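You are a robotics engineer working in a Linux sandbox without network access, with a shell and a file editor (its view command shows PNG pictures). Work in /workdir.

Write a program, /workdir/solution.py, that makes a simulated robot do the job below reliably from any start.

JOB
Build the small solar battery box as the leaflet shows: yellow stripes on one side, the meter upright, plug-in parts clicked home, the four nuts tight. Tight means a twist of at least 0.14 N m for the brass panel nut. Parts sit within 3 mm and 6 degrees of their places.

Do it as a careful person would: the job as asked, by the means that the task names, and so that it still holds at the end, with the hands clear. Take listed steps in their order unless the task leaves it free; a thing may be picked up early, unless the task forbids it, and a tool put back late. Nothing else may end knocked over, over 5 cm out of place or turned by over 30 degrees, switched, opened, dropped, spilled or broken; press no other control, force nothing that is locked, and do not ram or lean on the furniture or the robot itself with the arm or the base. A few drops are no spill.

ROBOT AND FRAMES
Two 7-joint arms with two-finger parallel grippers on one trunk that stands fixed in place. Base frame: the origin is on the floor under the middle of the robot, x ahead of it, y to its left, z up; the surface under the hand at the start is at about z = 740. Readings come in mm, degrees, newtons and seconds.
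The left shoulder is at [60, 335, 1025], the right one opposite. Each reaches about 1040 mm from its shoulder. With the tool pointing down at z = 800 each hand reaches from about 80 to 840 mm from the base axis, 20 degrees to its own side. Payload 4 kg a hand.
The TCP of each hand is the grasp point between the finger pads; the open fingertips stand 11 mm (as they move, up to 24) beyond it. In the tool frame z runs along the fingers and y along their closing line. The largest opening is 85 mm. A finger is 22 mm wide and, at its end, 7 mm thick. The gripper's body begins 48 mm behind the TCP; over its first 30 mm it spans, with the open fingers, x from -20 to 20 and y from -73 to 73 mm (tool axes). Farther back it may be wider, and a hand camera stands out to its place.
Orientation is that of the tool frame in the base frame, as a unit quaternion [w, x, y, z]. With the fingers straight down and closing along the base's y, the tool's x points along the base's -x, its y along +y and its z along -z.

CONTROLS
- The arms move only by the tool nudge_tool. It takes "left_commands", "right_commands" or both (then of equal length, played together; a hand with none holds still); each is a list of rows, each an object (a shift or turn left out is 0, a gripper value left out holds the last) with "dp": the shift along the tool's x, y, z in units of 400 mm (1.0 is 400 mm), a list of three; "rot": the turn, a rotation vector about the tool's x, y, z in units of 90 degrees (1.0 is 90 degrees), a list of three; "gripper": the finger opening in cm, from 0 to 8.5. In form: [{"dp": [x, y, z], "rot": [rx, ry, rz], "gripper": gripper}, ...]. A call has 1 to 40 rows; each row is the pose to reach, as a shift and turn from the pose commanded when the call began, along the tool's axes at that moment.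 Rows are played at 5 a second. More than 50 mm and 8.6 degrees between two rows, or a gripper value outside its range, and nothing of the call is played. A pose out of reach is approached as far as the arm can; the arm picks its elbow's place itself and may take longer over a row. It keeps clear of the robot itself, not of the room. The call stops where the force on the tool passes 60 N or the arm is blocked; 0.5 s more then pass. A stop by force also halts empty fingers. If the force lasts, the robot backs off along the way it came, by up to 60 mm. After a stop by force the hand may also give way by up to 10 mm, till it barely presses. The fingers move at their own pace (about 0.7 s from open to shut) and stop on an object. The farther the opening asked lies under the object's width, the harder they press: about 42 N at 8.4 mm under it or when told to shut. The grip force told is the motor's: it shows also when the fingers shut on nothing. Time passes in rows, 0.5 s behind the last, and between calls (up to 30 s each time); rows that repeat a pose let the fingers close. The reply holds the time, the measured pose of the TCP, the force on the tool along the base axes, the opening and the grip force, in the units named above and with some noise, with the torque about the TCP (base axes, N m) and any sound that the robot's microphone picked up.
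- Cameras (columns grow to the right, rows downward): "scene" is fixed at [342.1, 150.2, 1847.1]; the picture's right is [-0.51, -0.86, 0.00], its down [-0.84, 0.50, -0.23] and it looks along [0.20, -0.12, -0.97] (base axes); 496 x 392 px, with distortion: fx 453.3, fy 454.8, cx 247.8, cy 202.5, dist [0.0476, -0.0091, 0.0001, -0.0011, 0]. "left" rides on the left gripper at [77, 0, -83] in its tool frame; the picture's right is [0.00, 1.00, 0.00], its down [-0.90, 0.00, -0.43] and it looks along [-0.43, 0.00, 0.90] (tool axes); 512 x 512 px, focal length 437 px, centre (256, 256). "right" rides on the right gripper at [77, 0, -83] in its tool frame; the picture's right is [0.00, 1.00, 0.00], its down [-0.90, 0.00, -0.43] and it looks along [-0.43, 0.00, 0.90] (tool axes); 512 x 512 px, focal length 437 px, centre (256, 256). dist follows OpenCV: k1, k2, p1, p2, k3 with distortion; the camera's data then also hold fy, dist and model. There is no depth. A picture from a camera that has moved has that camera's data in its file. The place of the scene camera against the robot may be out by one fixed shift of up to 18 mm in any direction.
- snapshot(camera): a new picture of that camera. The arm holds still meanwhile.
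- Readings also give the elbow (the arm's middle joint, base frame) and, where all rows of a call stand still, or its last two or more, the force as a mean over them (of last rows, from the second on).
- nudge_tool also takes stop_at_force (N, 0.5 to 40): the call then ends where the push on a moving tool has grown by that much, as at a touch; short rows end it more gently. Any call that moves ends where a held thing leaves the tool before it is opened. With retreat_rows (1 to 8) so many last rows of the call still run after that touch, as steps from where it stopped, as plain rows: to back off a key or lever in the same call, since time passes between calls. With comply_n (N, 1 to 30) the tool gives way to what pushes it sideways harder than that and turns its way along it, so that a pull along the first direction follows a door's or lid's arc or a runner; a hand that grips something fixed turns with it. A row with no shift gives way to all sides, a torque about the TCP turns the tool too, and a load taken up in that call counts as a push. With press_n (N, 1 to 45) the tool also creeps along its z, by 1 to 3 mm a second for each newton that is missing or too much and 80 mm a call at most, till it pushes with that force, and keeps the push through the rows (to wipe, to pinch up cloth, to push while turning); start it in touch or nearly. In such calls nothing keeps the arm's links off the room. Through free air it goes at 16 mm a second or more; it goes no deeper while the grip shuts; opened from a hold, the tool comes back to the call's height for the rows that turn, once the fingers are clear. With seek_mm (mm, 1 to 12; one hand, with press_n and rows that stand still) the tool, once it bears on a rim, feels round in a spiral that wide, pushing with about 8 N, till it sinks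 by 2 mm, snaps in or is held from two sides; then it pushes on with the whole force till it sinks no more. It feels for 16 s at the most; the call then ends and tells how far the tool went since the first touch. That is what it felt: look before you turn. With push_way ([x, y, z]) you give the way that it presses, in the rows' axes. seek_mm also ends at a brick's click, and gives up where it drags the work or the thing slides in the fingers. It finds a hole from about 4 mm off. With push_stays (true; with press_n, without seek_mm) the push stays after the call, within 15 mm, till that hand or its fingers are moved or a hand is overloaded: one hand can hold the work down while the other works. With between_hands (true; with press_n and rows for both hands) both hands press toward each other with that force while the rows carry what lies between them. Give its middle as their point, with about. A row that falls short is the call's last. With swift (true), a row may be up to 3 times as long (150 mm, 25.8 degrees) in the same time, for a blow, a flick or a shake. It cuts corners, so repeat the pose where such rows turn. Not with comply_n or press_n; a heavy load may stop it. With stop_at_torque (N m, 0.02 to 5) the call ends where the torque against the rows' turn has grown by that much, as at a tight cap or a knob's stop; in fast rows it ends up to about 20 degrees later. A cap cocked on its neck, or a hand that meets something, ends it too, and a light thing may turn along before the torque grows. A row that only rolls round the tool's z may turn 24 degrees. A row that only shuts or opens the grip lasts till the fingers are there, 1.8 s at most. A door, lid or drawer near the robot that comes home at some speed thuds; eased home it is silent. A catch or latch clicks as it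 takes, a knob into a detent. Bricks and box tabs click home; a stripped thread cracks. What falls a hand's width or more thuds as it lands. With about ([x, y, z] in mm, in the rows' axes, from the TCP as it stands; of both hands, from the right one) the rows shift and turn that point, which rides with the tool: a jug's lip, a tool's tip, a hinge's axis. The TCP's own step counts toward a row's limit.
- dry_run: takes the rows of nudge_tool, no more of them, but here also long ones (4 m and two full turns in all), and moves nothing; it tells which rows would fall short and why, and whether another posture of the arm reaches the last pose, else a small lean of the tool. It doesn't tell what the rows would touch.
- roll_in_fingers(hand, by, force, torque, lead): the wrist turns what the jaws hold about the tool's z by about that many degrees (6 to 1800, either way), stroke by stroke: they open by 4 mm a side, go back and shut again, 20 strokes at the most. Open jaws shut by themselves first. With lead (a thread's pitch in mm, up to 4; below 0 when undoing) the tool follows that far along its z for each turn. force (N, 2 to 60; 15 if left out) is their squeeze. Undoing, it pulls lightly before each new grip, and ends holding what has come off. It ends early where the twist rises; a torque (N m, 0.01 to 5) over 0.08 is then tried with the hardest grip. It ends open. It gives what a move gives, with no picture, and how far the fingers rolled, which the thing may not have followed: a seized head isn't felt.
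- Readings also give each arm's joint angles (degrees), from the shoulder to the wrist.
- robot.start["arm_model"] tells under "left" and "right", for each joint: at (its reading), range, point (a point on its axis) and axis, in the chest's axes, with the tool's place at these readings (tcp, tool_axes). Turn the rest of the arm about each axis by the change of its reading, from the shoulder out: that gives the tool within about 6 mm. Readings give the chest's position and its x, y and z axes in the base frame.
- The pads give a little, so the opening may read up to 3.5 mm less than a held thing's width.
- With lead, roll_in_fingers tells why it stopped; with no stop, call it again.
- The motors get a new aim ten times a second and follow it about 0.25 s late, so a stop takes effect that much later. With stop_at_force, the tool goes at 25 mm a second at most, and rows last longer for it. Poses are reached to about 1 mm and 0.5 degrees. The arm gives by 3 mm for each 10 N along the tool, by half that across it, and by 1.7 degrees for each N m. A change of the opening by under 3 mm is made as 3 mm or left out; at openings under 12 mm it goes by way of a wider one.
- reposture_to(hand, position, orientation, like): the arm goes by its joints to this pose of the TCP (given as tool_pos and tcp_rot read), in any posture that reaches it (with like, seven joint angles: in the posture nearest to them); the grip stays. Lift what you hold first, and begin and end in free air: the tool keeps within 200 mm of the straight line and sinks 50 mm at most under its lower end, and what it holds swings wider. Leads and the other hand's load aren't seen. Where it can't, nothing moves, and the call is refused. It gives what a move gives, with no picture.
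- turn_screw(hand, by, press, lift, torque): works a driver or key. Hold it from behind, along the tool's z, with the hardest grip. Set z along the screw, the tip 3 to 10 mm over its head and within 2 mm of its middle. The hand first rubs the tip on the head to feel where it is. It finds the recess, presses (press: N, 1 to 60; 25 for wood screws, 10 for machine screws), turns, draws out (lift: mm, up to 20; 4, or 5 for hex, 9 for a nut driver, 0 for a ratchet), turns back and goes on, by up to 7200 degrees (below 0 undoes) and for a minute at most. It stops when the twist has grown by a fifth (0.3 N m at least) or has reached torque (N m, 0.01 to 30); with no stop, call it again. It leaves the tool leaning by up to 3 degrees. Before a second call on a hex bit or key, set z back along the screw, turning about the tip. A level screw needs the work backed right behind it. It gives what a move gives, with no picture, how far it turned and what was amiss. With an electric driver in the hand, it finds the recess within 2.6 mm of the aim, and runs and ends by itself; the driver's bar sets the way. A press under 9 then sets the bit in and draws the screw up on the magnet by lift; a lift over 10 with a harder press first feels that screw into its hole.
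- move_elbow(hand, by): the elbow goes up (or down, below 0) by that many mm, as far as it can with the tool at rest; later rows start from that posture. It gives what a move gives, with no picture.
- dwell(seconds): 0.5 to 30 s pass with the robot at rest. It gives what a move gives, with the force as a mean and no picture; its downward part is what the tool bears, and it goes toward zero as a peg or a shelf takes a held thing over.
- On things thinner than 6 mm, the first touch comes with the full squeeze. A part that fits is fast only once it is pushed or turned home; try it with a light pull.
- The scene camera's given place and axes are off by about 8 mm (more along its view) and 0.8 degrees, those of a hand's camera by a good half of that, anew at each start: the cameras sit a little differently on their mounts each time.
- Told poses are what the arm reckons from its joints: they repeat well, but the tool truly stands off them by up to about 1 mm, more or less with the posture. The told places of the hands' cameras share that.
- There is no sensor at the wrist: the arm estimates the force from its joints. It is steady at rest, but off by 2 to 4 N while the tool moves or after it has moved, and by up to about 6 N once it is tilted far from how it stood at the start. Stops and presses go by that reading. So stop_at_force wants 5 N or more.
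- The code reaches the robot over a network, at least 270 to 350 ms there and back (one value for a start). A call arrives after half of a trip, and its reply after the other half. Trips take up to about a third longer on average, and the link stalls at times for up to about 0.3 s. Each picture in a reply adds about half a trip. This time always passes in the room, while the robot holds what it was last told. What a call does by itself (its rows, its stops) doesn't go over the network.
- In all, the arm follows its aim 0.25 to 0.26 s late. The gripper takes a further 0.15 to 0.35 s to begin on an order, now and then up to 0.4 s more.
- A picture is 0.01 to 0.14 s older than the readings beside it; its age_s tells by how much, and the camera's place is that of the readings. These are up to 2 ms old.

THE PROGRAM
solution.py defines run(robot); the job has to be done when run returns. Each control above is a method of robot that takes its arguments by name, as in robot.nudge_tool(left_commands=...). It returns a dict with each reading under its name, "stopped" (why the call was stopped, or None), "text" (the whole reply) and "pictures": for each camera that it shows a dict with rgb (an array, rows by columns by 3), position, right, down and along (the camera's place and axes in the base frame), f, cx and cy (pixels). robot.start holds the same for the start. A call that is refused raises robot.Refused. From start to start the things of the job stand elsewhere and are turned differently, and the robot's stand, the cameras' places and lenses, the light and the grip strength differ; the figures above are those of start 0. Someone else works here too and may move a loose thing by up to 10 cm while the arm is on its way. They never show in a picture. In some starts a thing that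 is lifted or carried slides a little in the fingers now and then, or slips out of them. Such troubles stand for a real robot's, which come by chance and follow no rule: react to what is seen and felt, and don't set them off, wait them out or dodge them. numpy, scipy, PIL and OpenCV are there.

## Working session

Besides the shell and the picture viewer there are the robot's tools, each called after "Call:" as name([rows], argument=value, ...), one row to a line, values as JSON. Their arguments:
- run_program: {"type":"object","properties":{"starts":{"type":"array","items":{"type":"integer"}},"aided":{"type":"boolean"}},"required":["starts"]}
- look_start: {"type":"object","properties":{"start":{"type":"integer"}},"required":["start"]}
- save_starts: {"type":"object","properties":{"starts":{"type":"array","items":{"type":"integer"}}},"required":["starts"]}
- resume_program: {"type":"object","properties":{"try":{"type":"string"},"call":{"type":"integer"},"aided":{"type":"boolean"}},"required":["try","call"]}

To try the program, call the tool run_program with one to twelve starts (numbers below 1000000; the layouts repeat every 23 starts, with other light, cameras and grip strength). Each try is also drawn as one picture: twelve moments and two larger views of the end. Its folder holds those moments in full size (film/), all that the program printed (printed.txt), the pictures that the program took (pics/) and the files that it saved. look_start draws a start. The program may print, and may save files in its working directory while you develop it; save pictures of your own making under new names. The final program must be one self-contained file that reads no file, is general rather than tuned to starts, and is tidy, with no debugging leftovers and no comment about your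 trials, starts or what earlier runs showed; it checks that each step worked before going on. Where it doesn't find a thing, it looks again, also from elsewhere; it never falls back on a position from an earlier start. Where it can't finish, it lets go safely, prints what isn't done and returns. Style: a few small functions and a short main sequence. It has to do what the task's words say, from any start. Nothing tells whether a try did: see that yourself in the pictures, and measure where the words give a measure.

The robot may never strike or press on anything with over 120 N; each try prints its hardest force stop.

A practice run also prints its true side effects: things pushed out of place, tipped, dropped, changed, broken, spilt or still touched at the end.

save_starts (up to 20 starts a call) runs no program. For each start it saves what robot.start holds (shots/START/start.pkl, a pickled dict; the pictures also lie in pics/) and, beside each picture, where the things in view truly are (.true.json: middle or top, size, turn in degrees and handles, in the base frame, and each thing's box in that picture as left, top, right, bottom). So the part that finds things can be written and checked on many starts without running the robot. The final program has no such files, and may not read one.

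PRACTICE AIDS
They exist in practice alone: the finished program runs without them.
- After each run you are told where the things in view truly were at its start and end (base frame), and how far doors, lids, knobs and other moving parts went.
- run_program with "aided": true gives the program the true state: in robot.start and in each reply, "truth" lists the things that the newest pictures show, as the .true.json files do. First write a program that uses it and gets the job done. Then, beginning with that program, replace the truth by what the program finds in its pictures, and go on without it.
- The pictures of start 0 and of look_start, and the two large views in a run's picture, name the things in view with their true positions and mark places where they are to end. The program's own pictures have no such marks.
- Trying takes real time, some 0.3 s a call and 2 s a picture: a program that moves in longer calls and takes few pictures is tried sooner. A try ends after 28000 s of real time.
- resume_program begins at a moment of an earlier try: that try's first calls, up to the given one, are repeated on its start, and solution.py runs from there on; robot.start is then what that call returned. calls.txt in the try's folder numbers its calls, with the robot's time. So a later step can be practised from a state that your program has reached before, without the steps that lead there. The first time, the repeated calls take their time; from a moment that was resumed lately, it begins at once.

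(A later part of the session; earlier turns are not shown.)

```bash
cd /workdir && cat build.sh && wc -l src/*.py dbg.py && cat src/a_geometry.py src/b_models.py
```

```text
#!/bin/bash
# build.sh [extra files]: concatenates the sources into solution.py
cd /workdir; python3 - "$@" <<'PY'
import glob,sys
parts=[open(f).read().strip('\n') for f in sorted(glob.glob('src/*.py'))+sys.argv[1:]]
open('solution.py','w').write('\n\n\n'.join(parts)+'\n')
PY
python3 -m pyflakes solution.py 2>/dev/null; python3 -c "import ast;ast.parse(open('solution.py').read())"
   66 src/a_geometry.py
  193 src/b_models.py
  229 src/c_vision.py
  155 src/d_hand.py
  132 src/e_bench.py
  250 src/f_steps.py
   87 dbg.py
 1112 total
"""Builds the small solar battery box in the order of its leaflet.

Lengths are in mm, angles in degrees. A pose is a 4 x 4 matrix. The frame of a thing has x to
the right and y to the back as the leaflet shows it, and its origin in the face that it rests on.
"""
from contextlib import suppress
from dataclasses import dataclass, field, replace
from functools import cache
from itertools import product

import cv2
import numpy as np
from numpy.linalg import inv, norm
from scipy.optimize import least_squares
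from scipy.spatial.transform import Rotation

TABLE = 740.0


class Failed(Exception):
    """A step could not be done."""


class Setback(Exception):
    """Something went wrong that another attempt may put right."""


# ---------------------------------------------------------------- poses

def pose(x=0.0, y=0.0, z=0.0, yaw=0.0):
    return motion([x, y, z, 0, 0, yaw])


def motion(twist):
    """The pose made of a shift and a rotation vector."""
    out = np.eye(4)
    out[:3, :3] = Rotation.from_rotvec(twist[3:], degrees=True).as_matrix()
    out[:3, 3] = twist[:3]
    return out


def twist_of(frame):
    return np.r_[frame[:3, 3], Rotation.from_matrix(frame[:3, :3]).as_rotvec(degrees=True)]


def apply(frame, points):
    return np.asarray(points, float) @ frame[:3, :3].T + frame[:3, 3]


def yaw_of(frame):
    """The turn about the vertical, taken from the y axis, so that a lean about y leaves it alone."""
    return np.degrees(np.arctan2(-frame[0, 1], frame[1, 1]))


def tilt_of(frame):
    return np.degrees(np.arccos(np.clip(frame[2, 2], -1, 1)))


def raised(frame, height):
    return pose(z=height) @ frame


def wrapped(angle, middle=0.0):
    return (angle - middle + 180) % 360 - 180 + middle


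# ---------------------------------------------------------------- what the things look like
# An outline has one row for each sample of an edge: its point, its direction, and the side
# from which it can be seen.

UP = (0, 0, 1)


def line(start, end, facing=UP, step=3.0):
    start, end = np.array(start, float), np.array(end, float)
    length = norm(end - start)
    way, margin = (end - start) / length, min(1.5, length / 4)
    along = np.linspace(margin, length - margin, max(2, int(length / step)))
    return np.array([[*(start + s * way), *way, *facing] for s in along])


def rect(x, y, z, width, depth, outward=0, step=3.0):
    """A level rectangle, seen from above (outward 0), only on its near side (1) or far side (-1)."""
    corners = [(x + a * width / 2, y + b * depth / 2, z) for a, b in ((-1, -1), (1, -1), (1, 1), (-1, 1))]
    normals = np.array([(0, -1, 0), (1, 0, 0), (0, 1, 0), (-1, 0, 0)])
    return np.vstack([line(corners[k], corners[(k + 1) % 4], outward * normals[k] if outward else UP, step)
                      for k in range(4)])


def ring(x, y, z, diameter, outward=0, step=2.0):
    angle = np.linspace(0, 2 * np.pi, max(12, int(np.pi * diameter / step)), endpoint=False)
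    radial = np.c_[np.cos(angle), np.sin(angle), 0 * angle]
    facing = outward * radial if outward else np.tile(UP, (len(angle), 1))
    return np.c_[[x, y, z] + radial * diameter / 2, np.cross(UP, radial), facing]


def block(width, depth, top, bottom, step=2.0):
    """The silhouette of a box."""
    return np.vstack([rect(0, 0, top, width, depth, -1, step), rect(0, 0, bottom, width, depth, 1, step)])


def drum(diameter, top, bottom=0.4):
    """The silhouette of a cylinder."""
    return np.vstack([ring(0, 0, top, diameter, -1), ring(0, 0, bottom, diameter, 1)])


def moved(frame, outline):
    turn = frame[:3, :3].T
    return np.c_[apply(frame, outline[:, :3]), outline[:, 3:6] @ turn, outline[:, 6:] @ turn]


def solid(x, y, bottom, width, depth, height):
    """A box that stands in the way of sight or fingers: its pose and half its size."""
    return pose(x, y, bottom + height / 2), np.array([width, depth, height]) / 2


def carried(frame, solids):
    return [(frame @ place, half) for place, half in solids]


@dataclass(eq=False)
class Thing:
    name: str
    size: tuple                                   # width, depth, height above the face it rests on
    outline: np.ndarray
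    colours: list = field(default_factory=list)   # (colour, x, y, z) of telling spots
    solids: list = field(default_factory=list)    # what hides parts of its own outline
    bulk: list = field(default_factory=list)      # what the fingers must keep off
    turns: tuple = (0,)                           # turns that fit its seat as well; () if all do
    peg: float = 0.0                              # how far it goes into its seat
    seat: tuple = None                            # where it belongs: the host's name, x, y, z
    closings: tuple = (0, 90)                     # how the fingers may close on it: 0 is along x
    tips: float = 2.0                             # height of the fingertips when it is held
    clicks: bool = False                          # whether it is pushed home with a click
    marked: bool = False                          # whether it is round, yet has a right way up
    at: np.ndarray = None                         # pose when last seen
    host: str = None                              # what it rides on now
    place: np.ndarray = None                      # its pose on that host


RIM, BOARD, LID, TRAY_TOP = 76.0, 30.0, 4.0, 18.0
NUT_RISE = 4.6   # how far above the panel a nut rests on its stud before it is turned
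NUT_PITCH = 0.8
STUDS = [(-97, 57), (97, -57), (97, 57), (-97, -57)]
LABELS = [(-42, 18, 30), (3, 18, 30), (46, 19, 20), (66, -10, 26), (94, -10, 18),
          (-40, -19, 38), (16, -20, 34), (54, -21, 34)]
HOLES = [(-42, 44, 28.6), (46, 44, 28.6), (66, 4, 10.6), (93, 4, 10.6),
         (-40, -40, 16.6), (16, -40, 16.6), (54, -40, 16.6)] + [(x, y, 6) for x, y in STUDS]


def housing_model():
    board = [(31, -6, 5.2, 19.2), (31, -43, 5.2, 19.2), (40, -6, 2, 15), (40, -43, 2, 15),
             (60, 36, 30.6, 6.6), (83, -14, 14.6, 10.6)]
    outline = [rect(0, 0, RIM - 0.8, 219.5, 139.5, -1, step=7), line((22, -64, BOARD), (22, 64, BOARD), step=6)]
    outline += [rect(x, y, BOARD, width, depth, step=2) for x, y, width, depth in board]
    outline += [rect(x, -35.3, 56.2, 12.6, 12.6) for x in (-76, -4)]
    solids = [solid(0, y, 0, 219, 2, RIM - 2) for y in (-68, 68)] + [solid(x, 0, 0, 2, 139, RIM - 2) for x in (-108, 108)]
    solids += [solid(x, y, 0, 17, 17, RIM - 2) for x, y in STUDS]
    colours = [('green', x, y, BOARD) for x in (50, 70) for y in (-30, 10, 55)] + [('red', -76, -39, 56)]
    bulk = [solid(0, y, 0, 220, 3, RIM) for y in (-68.5, 68.5)] + [solid(x, 0, 0, 3, 140, RIM) for x in (-108.5, 108.5)]
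    bulk += [solid(x, y, 0, *size) for x, y in STUDS for size in ((17, 17, RIM), (5, 5, RIM + 14))]
    bulk += [solid(x, -35, 0, 13, 13, 56) for x in (-76, -4)] + [solid(65, 0, 0, 86, 134, BOARD)]
    return Thing('housing', (220, 140, RIM), np.vstack(outline), colours, solids, bulk)


def tray_model():
    colours = [('wood', x, y, TRAY_TOP) for x in (-60, 60) for y in (25, 145)]
    return Thing('tray', (260, 224, TRAY_TOP), rect(10, 88, TRAY_TOP, 260, 224, step=8), colours,
                 bulk=[solid(10, 88, 0, 260, 224, TRAY_TOP)])


def panel_model():
    outline = [rect(0, -63, LID + 0.1, 160.2, 7.2, step=5), rect(0, 0, LID - 0.2, 219.6, 139.6, -1, step=10),
               rect(3, 44, LID, 13.6, 19.6)]
    outline += [rect(x, y, LID + 0.1, width + 0.2, 7.2) for x, y, width in LABELS]
    outline += [ring(x, y, LID, diameter, step=4) for x, y, diameter in HOLES]
    colours = [('yellow', x, -63, LID) for x in (-60, 0, 60)] + [('green', x, 30, LID) for x in (-80, 80)]
    return Thing('panel', (82, 13, 34), np.vstack(outline), colours, [solid(0, 0, LID, 83, 14, 30)],
                 [solid(0, 0, 0, 220, 140, LID), solid(0, 0, LID, 82, 13, 30)], peg=14, seat=('housing', 0, 0, RIM), closings=(90,), tips=10)


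def battery_model():
    outline = [block(96, 42, 51.5, 0.5, step=4)] + [rect(x, -12, 52, 18, 16.6, step=2) for x in (-36, 36)]
    colours = [('red', x, -8, 52) for x in (-41, -36, -31)] + [('grey', x, 8, 52) for x in (-30, 0, 30)]
    return Thing('battery', (97, 43, 52), np.vstack(outline), colours, bulk=[solid(0, 0, 0, 97, 43, 52)],
                 peg=8, seat=('housing', -40, 16.5, 5), closings=(90,), tips=31)


def link_model(name, colour, x):
    plus, minus = [(0, 6.4, 1.8), (0, 1.8, 6.4)], [(2.7, 6.8, 3.4)]
    outline = [block(13.8, 53.9, 15, 0.3)]
    outline += [rect(0, y, 15.2, width, depth, step=1.5) for y, width, depth in (plus if colour == 'red' else minus)]
    colours = [(colour, 0, y, 15) for y in (-22, -10, 10, 22)]
    return Thing(name, (14, 54, 15), np.vstack(outline), colours, bulk=[solid(0, 0, 0, 14, 54, 15)],
                 turns=(0, 180), peg=6, seat=('housing', x, -15.5, 57), tips=3, clicks=True)


def insert_model(name, colour, size, outline, peg, stock, seat, turns, **traits):
    spots = [(colour, side * size[0] / 3, 0, size[2]) for side in (-1, 1)]
    return Thing(name, size, np.vstack(outline), spots, [], [solid(0, 0, 0, *size)], turns, peg, seat,
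                 clicks=True, host='tray', place=pose(*stock, TRAY_TOP), **traits)


def nut_model(number, x, stud):
    outline = np.vstack([ring(0, 0, 13.9, 18.6), ring(0, 0, 13.9, 5)])
    return Thing(f'nut {number}', (20, 20, 14), outline, [('yellow', side, 0, 14) for side in (-6, 6)], [], [solid(0, 0, 0, 20, 20, 14)],
                 turns=(), peg=5.5, seat=('panel', *stud, LID + NUT_RISE), tips=3, host='tray', place=pose(x, 0, TRAY_TOP))


def kit():
    """All parts of the box, in the order of the leaflet."""
    dial = ring(0, 0, 11, 31.3)
    meter = [drum(36.6, 9.8), dial[dial[:, 1] > -4], line((-14, -5, 11), (14, -5, 11), step=1.5)]
    usb = [drum(34.2, 11.3)] + [rect(0, y, 11.6, 13.6, 4.4, step=1.5) for y in (-4.9, 4.9)]
    rocker = [block(16.4, 23.4, 9.6, 0.4)]
    jack, socket = drum(21.7, 11), ring(0, 0, 12.3, 10.2, step=1.2)
    lamp = [drum(13.5, 9.3), ring(0, 0, 12.9, 8.9, -1)]
    fuse = [block(5.4, 18.6, 17.4, 1, step=1.5)]
    once, twice, any_way = (0,), (0, 180), ()

    def board(x, y):
        return 'housing', x, y, BOARD

    def panel(x, y):
        return 'panel', x, y, LID

    return [
        battery_model(), link_model('black link', 'grey', -4), link_model('red link', 'red', -76),
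        insert_model('relay', 'grey', (24, 24, 25), [block(23.7, 23.7, 24.7, 1.5)], 8, (110, 173), board(83, -14), once, tips=8),
        insert_model('controller', 'blue', (50, 24, 28), [block(49.4, 23.4, 27.5, 1)], 8, (-70, 110), board(60, 36), once, tips=11),
        insert_model('orange fuse', 'orange', (6, 19, 17.5), fuse, 7, (-90, 54), board(40, -43), twice, closings=(0,), tips=6),
        insert_model('purple fuse', 'purple', (6, 19, 17.5), fuse, 7, (30, 54), board(40, -6), twice, closings=(0,), tips=6),
        panel_model(),
        *(nut_model(k + 1, x, stud) for k, (x, stud) in enumerate(zip((-90, 90, 30, -30), STUDS))),
        insert_model('usb socket', 'teal', (35, 35, 11), usb, 12, (-15, 173), panel(46, 44), once, marked=True),
        insert_model('rocker', 'red', (17, 24, 14), rocker, 12, (52, 173), panel(3, 44), once),
        insert_model('meter', 'grey', (37, 37, 11), meter, 12, (-85, 173), panel(-42, 44), once, marked=True),
        insert_model('white jack', 'grey', (22, 22, 12), [jack], 12, (10, 114), panel(54, -40), any_way),
        insert_model('black jack', 'grey', (22, 22, 12), [jack, socket], 12, (118, 114), panel(16, -40), any_way),
        insert_model('yellow jack', 'yellow', (22, 22, 12), [jack, socket], 12, (64, 114), panel(-40, -40), any_way),
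        insert_model('blue lamp', 'blue', (13, 13, 14), lamp, 12, (-30, 54), panel(93, 4), any_way),
        insert_model('green lamp', 'green', (13, 13, 14), lamp, 12, (90, 54), panel(66, 4), any_way)]


def top_of(part):
    """The look of a part without its lower edges, which are lost in shadow once it is fitted."""
    return replace(part, outline=part.outline[part.outline[:, 2] > 3])


def laden(thing, riders):
    """The look of a thing with the tops of the parts that ride on it."""
    outline, solids = thing.outline, list(thing.solids)
    for part in riders:
        width, depth, height = part.size
        outline = outline[(abs(apply(inv(part.place), outline[:, :3])) > [width / 2, depth / 2, 1]).any(1)]
        inset = 1.0 if width != depth or part.turns and height > 20 else 0.3 * width
        solids += carried(part.place, [solid(0, 0, 0, width - inset, depth - inset, height - 1 - 3 * (height < 15))])
    outline = np.vstack([outline] + [moved(part.place, top_of(part).outline) for part in riders])
    return replace(thing, outline=outline, solids=solids)
```

```bash
cd /workdir && cat src/c_vision.py src/d_hand.py
```

```text
# ---------------------------------------------------------------- seeing

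CAMERA = motion([77, 0, -83, 0, -25.5, 0]) @ pose(yaw=90)
PAD_PITCH = -0.21   # the pads do not stand quite square to the tool
HUES = {'red': (-18, 14), 'orange': (12, 34), 'wood': (20, 50), 'yellow': (32, 62), 'green': (65, 170),
        'teal': (165, 200), 'blue': (200, 250), 'purple': (250, 310)}


def fingertip(gap):
    """How far the fingertips stand beyond the TCP at this opening."""
    return np.sqrt(57.5 ** 2 - (gap / 2 - 5.7) ** 2) - 32.8


def finger_solids(gap, margin=0.0):
    tip = fingertip(gap)
    return [(place, half + margin) for side in (-1, 1) for place, half in (
        solid(0, side * (gap / 2 + 3.5), tip - 38, 22, 7, 38),
        solid(0, side * (gap / 2 + 10), tip - 42, 16, 6, 36),
        solid(0, side * (gap / 2 + 4), tip - 75, 39, 18, 37),
        solid(0, side * (gap / 2 + 22), tip - 77, 18, 18, 37))]


def pad_outline(gap):
    """The edges of both finger pads, in the tool's frame."""
    tip, edges, seen = fingertip(gap), [], (1, 0, 0)
    for side in (-1, 1):
        face, inner, outer = (side * (gap / 2 + offset) for offset in (0.15, 1.62, 6.75))
        edges += [line((11.2, y, tip - 35), (11.2, y, tip - 5), seen, 2.5) for y in (inner, outer)]
        edges += [line((11.2, inner, z), (11.2, outer, z), seen, 0.8) for z in (tip - 3.3, tip - 37.5)]
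        edges.append(line((-10.73, face, tip - 35), (-10.73, face, tip - 6), seen, 2.5))
        if gap > 40:
            edges.append(line((-7, face, tip), (7, face, tip), seen, 1.4))
    return np.vstack(edges)


class View:
    """A picture, the pose of its camera, and the solids that may stand in its way."""

    def __init__(self, picture, camera, solids=()):
        self.image = cv2.GaussianBlur(picture['rgb'].astype(np.float32), (0, 0), 0.7)
        self.focal, self.centre = picture['f'], np.array([picture['cx'], picture['cy']]) - 0.5
        self.camera, self.solids = camera, list(solids)

    def project(self, points):
        local = (points - self.camera[:3, 3]) @ self.camera[:3, :3]
        return local[..., :2] / np.maximum(local[..., 2:], 1.0) * self.focal + self.centre

    def sample(self, pixels):
        pixels = pixels.astype(np.float32)
        return cv2.remap(self.image, pixels[..., 0], pixels[..., 1], cv2.INTER_CUBIC, borderMode=cv2.BORDER_REPLICATE)

    def in_sight(self, points, solids=()):
        """Which points lie in the picture with no solid in front of them."""
        pixels = self.project(points)
        clear = (pixels > 5).all(1) & (pixels < np.array(self.image.shape[1::-1]) - 6).all(1)
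        for frame, half in self.solids + list(solids):
            back = inv(frame)
            eye = apply(back, self.camera[:3, 3])
            way = apply(back, points) - eye + 1e-9
            near, far = (-np.sign(way) * half - eye) / way, (np.sign(way) * half - eye) / way
            clear &= (near.max(1) > far.min(1)) | (near.max(1) > 0.995)
        return clear

    def shown(self, outline, solids=()):
        """The samples of an outline that can be seen from here."""
        facing = ((self.camera[:3, 3] - outline[:, :3]) * outline[:, 6:]).sum(1) > 0
        return facing & self.in_sight(outline[:, :3], solids)

    def trace(self, outline):
        """The outline in the picture: its pixels, and the directions along and across it."""
        pixels = self.project(outline[:, :3])
        along = self.project(outline[:, :3] + 0.1 * outline[:, 3:6]) - pixels
        along /= norm(along, axis=1, keepdims=True) + 1e-12
        return pixels, along, along[:, ::-1] * [1, -1]

    def contrast(self, outline, shifts):
        """For each shift of the outline, how clearly the picture changes across it."""
        pixels, across = self.project(outline[:, :3] + shifts[:, None]), 1.5 * self.trace(outline)[2]
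        return np.sqrt(norm(self.sample(pixels + across) - self.sample(pixels - across), axis=2)).sum(1)

    def edges(self, outline, reach):
        """For each sample: the nearest clear edge across it, its normal, and a weight."""
        pixels, along, across = self.trace(outline)
        steps = np.arange(-reach - 1, reach + 1.01, 0.5)
        profile = np.mean([self.sample((pixels + side * along)[:, None] + across[:, None] * steps[:, None])
                           for side in (-1.2, 0, 1.2)], 0)
        slope, steps = norm(profile[:, 2:] - profile[:, :-2], axis=2), steps[2:-2]
        before, here, after = slope[:, :-2], slope[:, 1:-1], slope[:, 2:]
        merit = here * (here > before) * (here >= after) * np.exp(-0.5 * (steps / reach) ** 2)
        best = np.arange(len(pixels)), merit.argmax(1)
        bend = np.minimum(before[best] - 2 * here[best] + after[best], -1e-6)
        offset = steps[best[1]] + np.clip(0.25 * (before[best] - after[best]) / bend, -0.25, 0.25)
        weight = np.clip((merit[best] - 3) / 8, 0, 1)
        return pixels + across * offset[:, None], across, weight

    def has_colour(self, colour, pixels):
        hue, saturation, _ = np.moveaxis(cv2.cvtColor(np.clip(self.sample(pixels), 0, 255), cv2.COLOR_RGB2HSV), -1, 0)
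        if colour == 'grey':
            return saturation < 0.35
        low, high = HUES[colour]
        return ((hue - low) % 360 < high - low) & (saturation > (0.15 if colour == 'green' else 0.3))


LEVEL = (5, 5, 0.4, 0, 0, 5)


def fit(view, thing, guess, slack=LEVEL, reaches=(6, 4, 2.5, 1.5)):
    """Fits the thing's outline to the picture's edges. Returns its pose and the share of edges found.

    slack tells how far each shift and turn, in the thing's own axes, may be off; 0 holds it fixed.
    """
    slack = np.array(slack, float) * [1, 1, 1, 1, 1, bool(thing.turns)]
    free, twist, share = slack > 0, np.zeros(6), 0.0

    def misses(values):
        twist[free] = values
        gaps = ((view.project(apply(guess @ motion(twist), points)) - found) * across).sum(1) * weight
        return np.r_[gaps / (1 + (3 * gaps / reach) ** 2) ** 0.4, values / slack[free]]

    for reach in reaches:
        frame = guess @ motion(twist)
        outline = moved(frame, thing.outline)
        shown = view.shown(outline, carried(frame, thing.solids))
        if shown.sum() < 12:
            return guess, 0.0
        points = thing.outline[shown, :3]
        found, across, weight = view.edges(outline[shown], reach)
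        twist[free] = least_squares(misses, twist[free]).x
        gaps = ((view.project(apply(guess @ motion(twist), points)) - found) * across).sum(1)
        share = np.mean((abs(gaps) < 1.2) & (weight > 0.1))
    return guess @ motion(twist), share


def turn_of(view, part, frame):
    """How far a round part is turned from this pose, going by the marks on its face."""
    marks = part.outline[norm(part.outline[:, :2], axis=1) < 15]
    shifts = np.array(list(product(np.arange(-1.5, 1.6, 0.25), repeat=2))) @ frame[:3, :2].T
    return max(range(-60, 61), key=lambda turn: view.contrast(moved(frame @ pose(yaw=turn), marks), shifts).max())


def colour_share(view, thing, frame):
    """The share of the thing's telling spots that have their colour, of those in sight."""
    spots = apply(frame, [spot[1:] for spot in thing.colours])
    seen = view.in_sight(spots, carried(frame, thing.solids))
    hits = [view.has_colour(spot[0], view.project(point)[None, None])[0, 0] for spot, point in zip(thing.colours, spots)]
    return np.mean(np.array(hits)[seen]) if seen.any() else 1.0


def edge_map(view, xs, ys, z, cell):
    """The picture laid out on the level z: each edge as a complex number of twice its direction."""
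    grid = np.stack(np.broadcast_arrays(xs[:, None], ys[None, :], z), -1)
    image = np.sqrt(np.clip(view.sample(view.project(grid)), 0, 255) + 8)
    image = cv2.GaussianBlur(image, (0, 0), 0.7)
    slope = cv2.Sobel(image, -1, 0, 1) + 1j * cv2.Sobel(image, -1, 1, 0)
    energy = (abs(slope) ** 2).sum(2)
    doubled = -(slope ** 2).sum(2) / (energy + 12) * view.in_sight(grid.reshape(-1, 3)).reshape(energy.shape)
    return doubled[::cell, ::cell].astype(np.complex64)


def search(view, thing, middle, radius, count=4):
    """The likeliest poses of a thing that stands upright within radius of the middle."""
    span = norm(thing.outline[:, :2], axis=1).max()
    cell = float(np.clip(span / 25, 0.8, 3.0))
    pad, size = int(span / cell) + 2, 2 * int(radius / cell) + 1
    axis = (np.arange(2 * (size + 2 * pad)) / 2 - pad - size // 2) * cell
    xs, ys = middle[0] + axis, middle[1] + axis
    outline = thing.outline[thing.outline[:, 2] > 2]
    outline = outline[::1 + len(outline) // 160]
    levels = np.round(outline[:, 2] / 3) * 3
    maps = {z: edge_map(view, xs, ys, middle[2] + z, 2) for z in set(levels)}
    tints = {}
    for colour, _, _, z in thing.colours:
        grid = np.stack(np.broadcast_arrays(xs[::2, None], ys[None, ::2], middle[2] + z), -1)
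        tints[colour, z] = view.has_colour(colour, view.project(grid)).astype(np.float32)

    def window(layer, point):
        i, j = np.round(point[:2] / cell).astype(int) + pad
        return layer[i:i + size, j:j + size]

    yaws = np.arange(0, 360, np.degrees(1.5 * cell / span)) if thing.turns else [0]
    ranked = []
    for yaw in yaws:
        turned = moved(pose(yaw=yaw), outline)
        score = sum(window(maps[z], row) * np.complex64((row[3] - 1j * row[4]) ** 2) for z, row in zip(levels, turned)).real
        tint = sum(window(tints[spot[0], spot[3]], apply(pose(yaw=yaw), spot[1:])) for spot in thing.colours)
        score = score * (0.25 + tint / len(thing.colours))
        for _ in range(count if len(yaws) < count else 1):
            i, j = np.unravel_index(score.argmax(), score.shape)
            ranked.append((score[i, j], pose(xs[2 * (i + pad)], ys[2 * (j + pad)], middle[2], yaw)))
            score[max(i - 4, 0):i + 5, max(j - 4, 0):j + 5] = 0
    best = []
    for _, frame in sorted(ranked, key=lambda entry: -entry[0]):
        steps = [twist_of(inv(other) @ frame) for other in best]
        if len(best) < count and all(norm(step[:2]) > 3 * cell or abs(step[5]) > 20 for step in steps):
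            best.append(frame)
    return best


def camera_mount(shots):
    """The camera's true pose on the tool, from (opening, picture) pairs that show the finger pads."""
    views = [(pad_outline(gap), View(picture, CAMERA)) for gap, picture in shots]

    def mount(twist):
        return pose(*twist[:3]) @ CAMERA @ motion([0, 0, 0, *twist[3:]])

    def from_mount(twist):
        for _, view in views:
            view.camera = mount(twist)
        return views

    def misses(twist, edges):
        return np.concatenate([((view.project(outline[:, :3]) - found) * across).sum(1) * weight
                               for (outline, view), (found, across, weight) in zip(from_mount(twist), edges)])

    def refined(twist):
        for reach in (5, 4, 3, 2, 1.5):
            edges = [view.edges(outline, reach) for outline, view in from_mount(twist)]
            twist = least_squares(misses, twist, args=(edges,), loss='cauchy', f_scale=reach / 4).x
        gaps = misses(twist, edges)
        return np.mean((abs(gaps) < 0.8) & (gaps != 0)), twist

    sideways, starts = np.array(list(product(np.arange(-12, 12.1, 0.4), repeat=2))), []
    for z in range(-14, 15, 2):
        shifts = np.c_[sideways, np.full(len(sideways), z)]
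        support = sum(view.contrast(outline, -shifts) for outline, view in from_mount(np.zeros(6)))
        starts.append((support.max(), np.r_[shifts[support.argmax()], 0, 0, 0]))
    starts.sort(key=lambda start: -start[0])
    share, twist = max((refined(start) for _, start in starts[:4]), key=lambda result: result[0])
    return mount(twist + [0, 0, 0, PAD_PITCH, 0, 0]), share
# ---------------------------------------------------------------- the hands

TRAVEL = TABLE + 190


def tool_pose(x, y, z, yaw, lean=0.0):
    """The tool pointing down. At yaw 0 its camera is toward -x; a lean moves the wrist the same way."""
    return pose(x, y, z, yaw) @ motion([0, 0, 0, 0, 180 - lean, 0])


@cache
def hand_points(gap):
    """Points all over the fingers, the gripper's body and the camera."""
    points = []
    body = [solid(0, 0, -95, 36, 134, 50), solid(0, 0, -52, 24, gap + 86, 18), solid(77, 0, -100, 44, 50, 36)]
    for place, half in finger_solids(gap) + body:
        axes = [np.linspace(-size, size, int(size / 2.5) + 3) for size in half]
        points.append(apply(place, np.stack(np.meshgrid(*axes), -1).reshape(-1, 3)))
    return np.vstack(points)


def distance(points, solids):
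    """The least distance between the points and the solids; below 0 where one lies inside."""
    return min([(abs((points - place[:3, 3]) @ place[:3, :3]) - half).max(1).min() for place, half in solids] + [99])


def clearance(tool, gap, solids):
    near = [(place, half) for place, half in solids if norm(place[:3, 3] - tool[:3, 3]) < norm(half) + 150]
    return distance(apply(tool, hand_points(gap)), near)


class Hand:
    """One arm with its gripper and camera."""

    def __init__(self, robot, side):
        self.robot, self.side, self.reading = robot, side, robot.start
        self.sign = 1 if side == 'left' else -1
        self.shoulder = np.array([60, 335 * self.sign, 1025])
        self.mount = CAMERA
        self.load = self.hold = self.width = None   # the part in the fingers, its pose there, its width
        self.clicked = False

    @property
    def tool(self):
        w, x, y, z = self.reading[self.side + '_tcp_rot']
        frame = pose(*self.reading[self.side + '_tool_pos'])
        frame[:3, :3] = Rotation.from_quat([x, y, z, w]).as_matrix()
        return frame

    @property
    def gap(self):
        return self.reading[self.side + '_finger_gap']

    def yaw(self, tool):
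        """The tool's yaw, counted within the range of the wrist; near its ends, at the end where it is now."""
        wound = self.sign * (140 - self.reading[self.side + '_joint angles'][6])
        now = wrapped(yaw_of(self.tool), wound)
        near = wrapped(yaw_of(tool), now)
        return near if abs(near - now) < 10 else wrapped(near, 150 * self.sign)

    def spare(self, tool):
        """How much farther the arm could stretch from this pose."""
        return 725 - norm(apply(tool, [0, 0, -310]) - self.shoulder)

    def reaches(self, tool):
        return self.spare(tool) >= 0 and abs(wrapped(yaw_of(tool) - 150 * self.sign)) < 150

    def drawn_in(self, tool):
        """The pose, brought toward the shoulder as far as reach demands."""
        way = self.shoulder[:2] - apply(tool, [0, 0, -310])[:2]
        while self.spare(tool) < 0:
            tool = pose(*(2 * way / norm(way))) @ tool
        return tool

    def path(self, start, end, step):
        turn = self.yaw(end) - self.yaw(start)
        rest = twist_of(inv(start) @ pose(yaw=-turn) @ end)[3:]
        shift = end[:3, 3] - start[:3, 3]
        count = int(max(norm(shift) / step, (abs(turn) + norm(rest)) / 8)) + 1
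        return [pose(*(start[:3, 3] + share * shift), share * turn) @ pose(*-start[:3, 3]) @ start @ motion([0, 0, 0, *(share * rest)])
                for share in np.arange(1, count + 1) / count]

    def nudge(self, poses, gap=None, **options):
        twists = [twist_of(inv(self.tool) @ frame) for frame in poses]
        rows = [{'dp': list(twist[:3] / 400), 'rot': list(twist[3:] / 90)} for twist in twists]
        if gap is not None:
            rows = [dict(row, gripper=float(np.clip(gap, 0, 85)) / 10) for row in rows]
        self.reading = self.robot.nudge_tool(**{self.side + '_commands': rows}, **options)
        self.clicked |= 'heard: snap' in self.reading['text']
        if self.load and self.gap < self.width - 4:
            part, self.load = self.load, None
            raise Setback(f'the {part.name} slipped out of the fingers')
        return not self.reading['stopped']

    def move(self, *targets, gap=None, step=45, **options):
        """Goes through the targets in straight lines. Returns False if something stopped it."""
        stops = [self.tool, *targets]
        poses = [frame for start, end in zip(stops, targets) for frame in self.path(start, end, step)]
        poses += poses[-1:] * 2   # to let the arm settle
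        return all(self.nudge(poses[k:k + 36], gap, **options) for k in range(0, len(poses), 36))

    def travel(self, target, gap=None):
        """Goes to the target by way of a height that clears everything on the table."""
        ends = [self.drawn_in(raised(end, max(0, TRAVEL - end[2, 3]))) for end in (self.tool, target)]
        self.move(*(ends if norm(target[:2, 3] - self.tool[:2, 3]) > 40 else []), target, gap=gap)

    def grip(self, gap):
        self.nudge([self.tool] * 2, gap)

    def press(self, force, rows=3, **options):
        """Pushes straight down."""
        self.nudge([self.tool] * rows, press_n=force, push_way=list(-self.tool[2, :3]), **options)

    def roll(self, angle, twist):
        """Screws down what is between the fingers. Returns whether the twist (N m) was reached."""
        self.reading = self.robot.roll_in_fingers(hand=self.side, by=angle, force=15, torque=twist, lead=NUT_PITCH)
        return 'torque asked for' in (self.reading['stopped'] or '')

    def let_go(self, gap):
        """Opens the fingers and draws them up, clear of what they held."""
        self.load = None
        self.grip(max(gap, self.gap))
        self.move(raised(self.tool, 40))

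    def height_over(self, seat):
        return (self.tool @ self.hold)[2, 3] - seat[2, 3]

    def view(self):
        picture = self.robot.snapshot(camera=self.side)['pictures'][self.side]
        tool = self.tool
        tool[:3, :3] = np.c_[picture['right'], picture['down'], picture['along']] @ CAMERA[:3, :3].T
        solids = finger_solids(self.gap, 1.2) + (carried(self.hold, self.load.bulk) if self.load else [])
        return View(picture, tool @ self.mount, carried(tool, solids))

    def look(self, point, tool, away=185, floor=TABLE + 110, gap=None):
        """Takes a picture of the point from so far away, with the tool turned as in the given pose."""
        tool = pose(*(point - apply(tool @ CAMERA, [0, 0.05 * away, away]))) @ tool
        self.travel(self.drawn_in(raised(tool, max(0, floor - tool[2, 3]))), None if self.load else gap)
        return self.view()

    def calibrate(self):
        for yaw in (60, 90, 120):
            self.move(tool_pose(420, 330 * self.sign, 1000, yaw * self.sign))
            shots = []
            for gap in (85, 45, 15):
                self.grip(gap)
                shots.append((self.gap, self.robot.snapshot(camera=self.side)['pictures'][self.side]))
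            self.mount, share = camera_mount(shots)
            if share > 0.8:
                return
        raise Failed(f'the {self.side} camera does not show the finger pads clearly')

    def park(self):
        yaw = np.clip(self.sign * self.yaw(self.tool), 10, 290)
        self.travel(tool_pose(400, 450 * self.sign, 1000, self.sign * yaw))
```

```bash
cd /workdir && cat src/e_bench.py
```

```text
# ---------------------------------------------------------------- the bench

LOOKOUTS = [(600, 380), (600, 130), (700, -180), (520, 520), (520, 0), (740, 250), (700, -60), (700, -330)]
LIKELY, SURE = 0.74, 0.85   # shares of a thing's edges that make a find


@dataclass
class Way:
    hand: Hand
    grasp: np.ndarray   # the tool's pose in the part's frame
    width: float
    goal: np.ndarray


def grasps(part):
    """The tool's poses in the part's frame, each with the width it grips and its lean."""
    for closing, side, lean in product(part.closings, (90, 270), range(-24, 25, 3)):
        width = part.size[closing // 90]
        tips = tool_pose(0, 0, part.tips + 11 * abs(np.sin(np.radians(lean))), closing + side, lean)
        yield tips @ pose(z=-fingertip(width)), width, lean


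class Bench:
    """The hands, the things, and what is known of where they are."""

    def __init__(self, robot):
        self.hands = [Hand(robot, 'left'), Hand(robot, 'right')]
        self.parts = kit()
        self.things = {thing.name: thing for thing in [housing_model(), tray_model(), *self.parts]}
        self.busy = None    # the hand that is over the table
        self.berth = None   # where the housing is to stand, once that has been chosen

    def where(self, thing):
        return self.where(self.things[thing.host]) @ thing.place if thing.host else thing.at

    def seat_of(self, part):
        return self.where(self.things[part.seat[0]]) @ pose(*part.seat[1:])

    def rise(self, thing):
        """How high above the table the thing is carried by its hosts."""
        return self.rise(self.things[thing.host]) + thing.place[2, 3] if thing.host else 0.0

    def model(self, thing):
        return laden(thing, [part for part in self.parts if part.host == thing.name])

    def note(self, thing, frame):
        """Remembers where a thing was seen; what it is fixed to has gone with it."""
        if thing.host == 'tray':
            thing.place = inv(self.things['tray'].at) @ frame
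        elif thing.host:
            self.note(self.things[thing.host], frame @ inv(thing.place))
        else:
            thing.at = frame

    def use(self, hand):
        if self.busy not in (None, hand):
            self.busy.park()
        self.busy = hand
        return hand

    def level(self):
        """Forgets the small errors of height that the last pictures left."""
        for thing in self.things.values():
            if not thing.host and thing.at is not None and abs(thing.at[2, 3] - TABLE) < 4:
                thing.at[2, 3] = TABLE

    def see(self, view, thing):
        """Finds the thing in the picture, at or around the place where it was last seen."""
        self.level()
        slack, enough = LEVEL, 0.8
        if thing.host == 'tray' and self.see(view, self.things['tray']):
            slack, enough = (2, 2, 0, 0, 0, 2), 0.6
        last = self.where(thing)
        frame, share = fit(view, self.model(thing), last, slack)
        if share < enough:
            share, frame = self.spot(view, thing, last[:3, 3], 120, [frame])
            enough = 0.6 if norm(frame[:3, 3] - last[:3, 3]) < 10 else SURE
        if share >= enough:
            self.note(thing, frame)
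        return share >= enough

    def spot(self, view, thing, middle, radius, guesses=()):
        """Searches a picture for a thing. Returns how well the best find fits, and its pose."""
        model, finds = self.model(thing), [(0.0, pose())]
        twins = [self.where(part) for part in self.parts if part is not thing and part.host == thing.host == 'tray']
        for number, guess in enumerate([*guesses, *search(view, model, middle, radius)]):
            frame, share = fit(view, model, guess)
            shown = number < len(guesses) or view.in_sight(apply(frame, model.outline[:, :3])).mean() > 0.5
            vacant = all(norm(frame[:3, 3] - twin[:3, 3]) > 12 for twin in twins)
            if shown and vacant and colour_share(view, model, frame) > 0.6:
                finds.append((share, frame))
        return max(finds, key=lambda find: find[0])

    def survey(self, things):
        """Looks over the table, from place to place, till it is sure of all the things."""
        best = dict.fromkeys(things, LIKELY)
        for away, (x, y) in product((380, 310), LOOKOUTS):
            hand, middle = self.use(self.hands[y < -50]), np.array([x, y, TABLE])
            view = hand.look(middle + [15, 0, 0], tool_pose(0, 0, 0, 12 * hand.sign, -15), away, gap=85)
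            for thing in [thing for thing in things if best[thing] < SURE]:
                share, frame = self.spot(view, thing, middle + [0, 0, self.rise(thing)], 220)
                if share > best[thing]:
                    best[thing] = share
                    self.note(thing, frame)
            if min(best.values()) >= SURE:
                return
        if min(best.values()) == LIKELY:
            raise Failed(f'cannot find the {min(best, key=best.get).name}')

    def obstacles(self, part):
        return [box for thing in self.things.values() if thing is not part for box in carried(self.where(thing), thing.bulk)]

    def plan(self, part, start, goals):
        """The best way to bring a part from its start to one of the goals with one grip, or None."""
        options, solids = [], self.obstacles(part)
        for hand, goal, (grasp, width, lean) in product(self.hands, goals, grasps(part)):
            ends = start @ grasp, goal @ grasp
            if all(hand.reaches(raised(end, lift)) for end in ends for lift in (0, 40)):
                cost = abs(lean) + width / 10 + 3 * (hand is not self.busy) + sum(abs(hand.yaw(end) - 160 * hand.sign) for end in ends) / 90
                options.append((cost, Way(hand, grasp, width, goal)))
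        best, least = None, np.inf
        for cost, way in sorted(options, key=lambda option: option[0]):
            if cost >= least:
                break
            room = min(clearance(start @ way.grasp, way.width + 10, solids), clearance(way.goal @ way.grasp, way.width + 4, solids))
            cost += 4 * max(0, 1.5 - room)
            if room > -0.5 and cost < least:
                best, least = way, cost
        return best

    def seats(self, part):
        return [self.seat_of(part) @ pose(yaw=turn) for turn in part.turns or (0, 90, 180, 270)]
```

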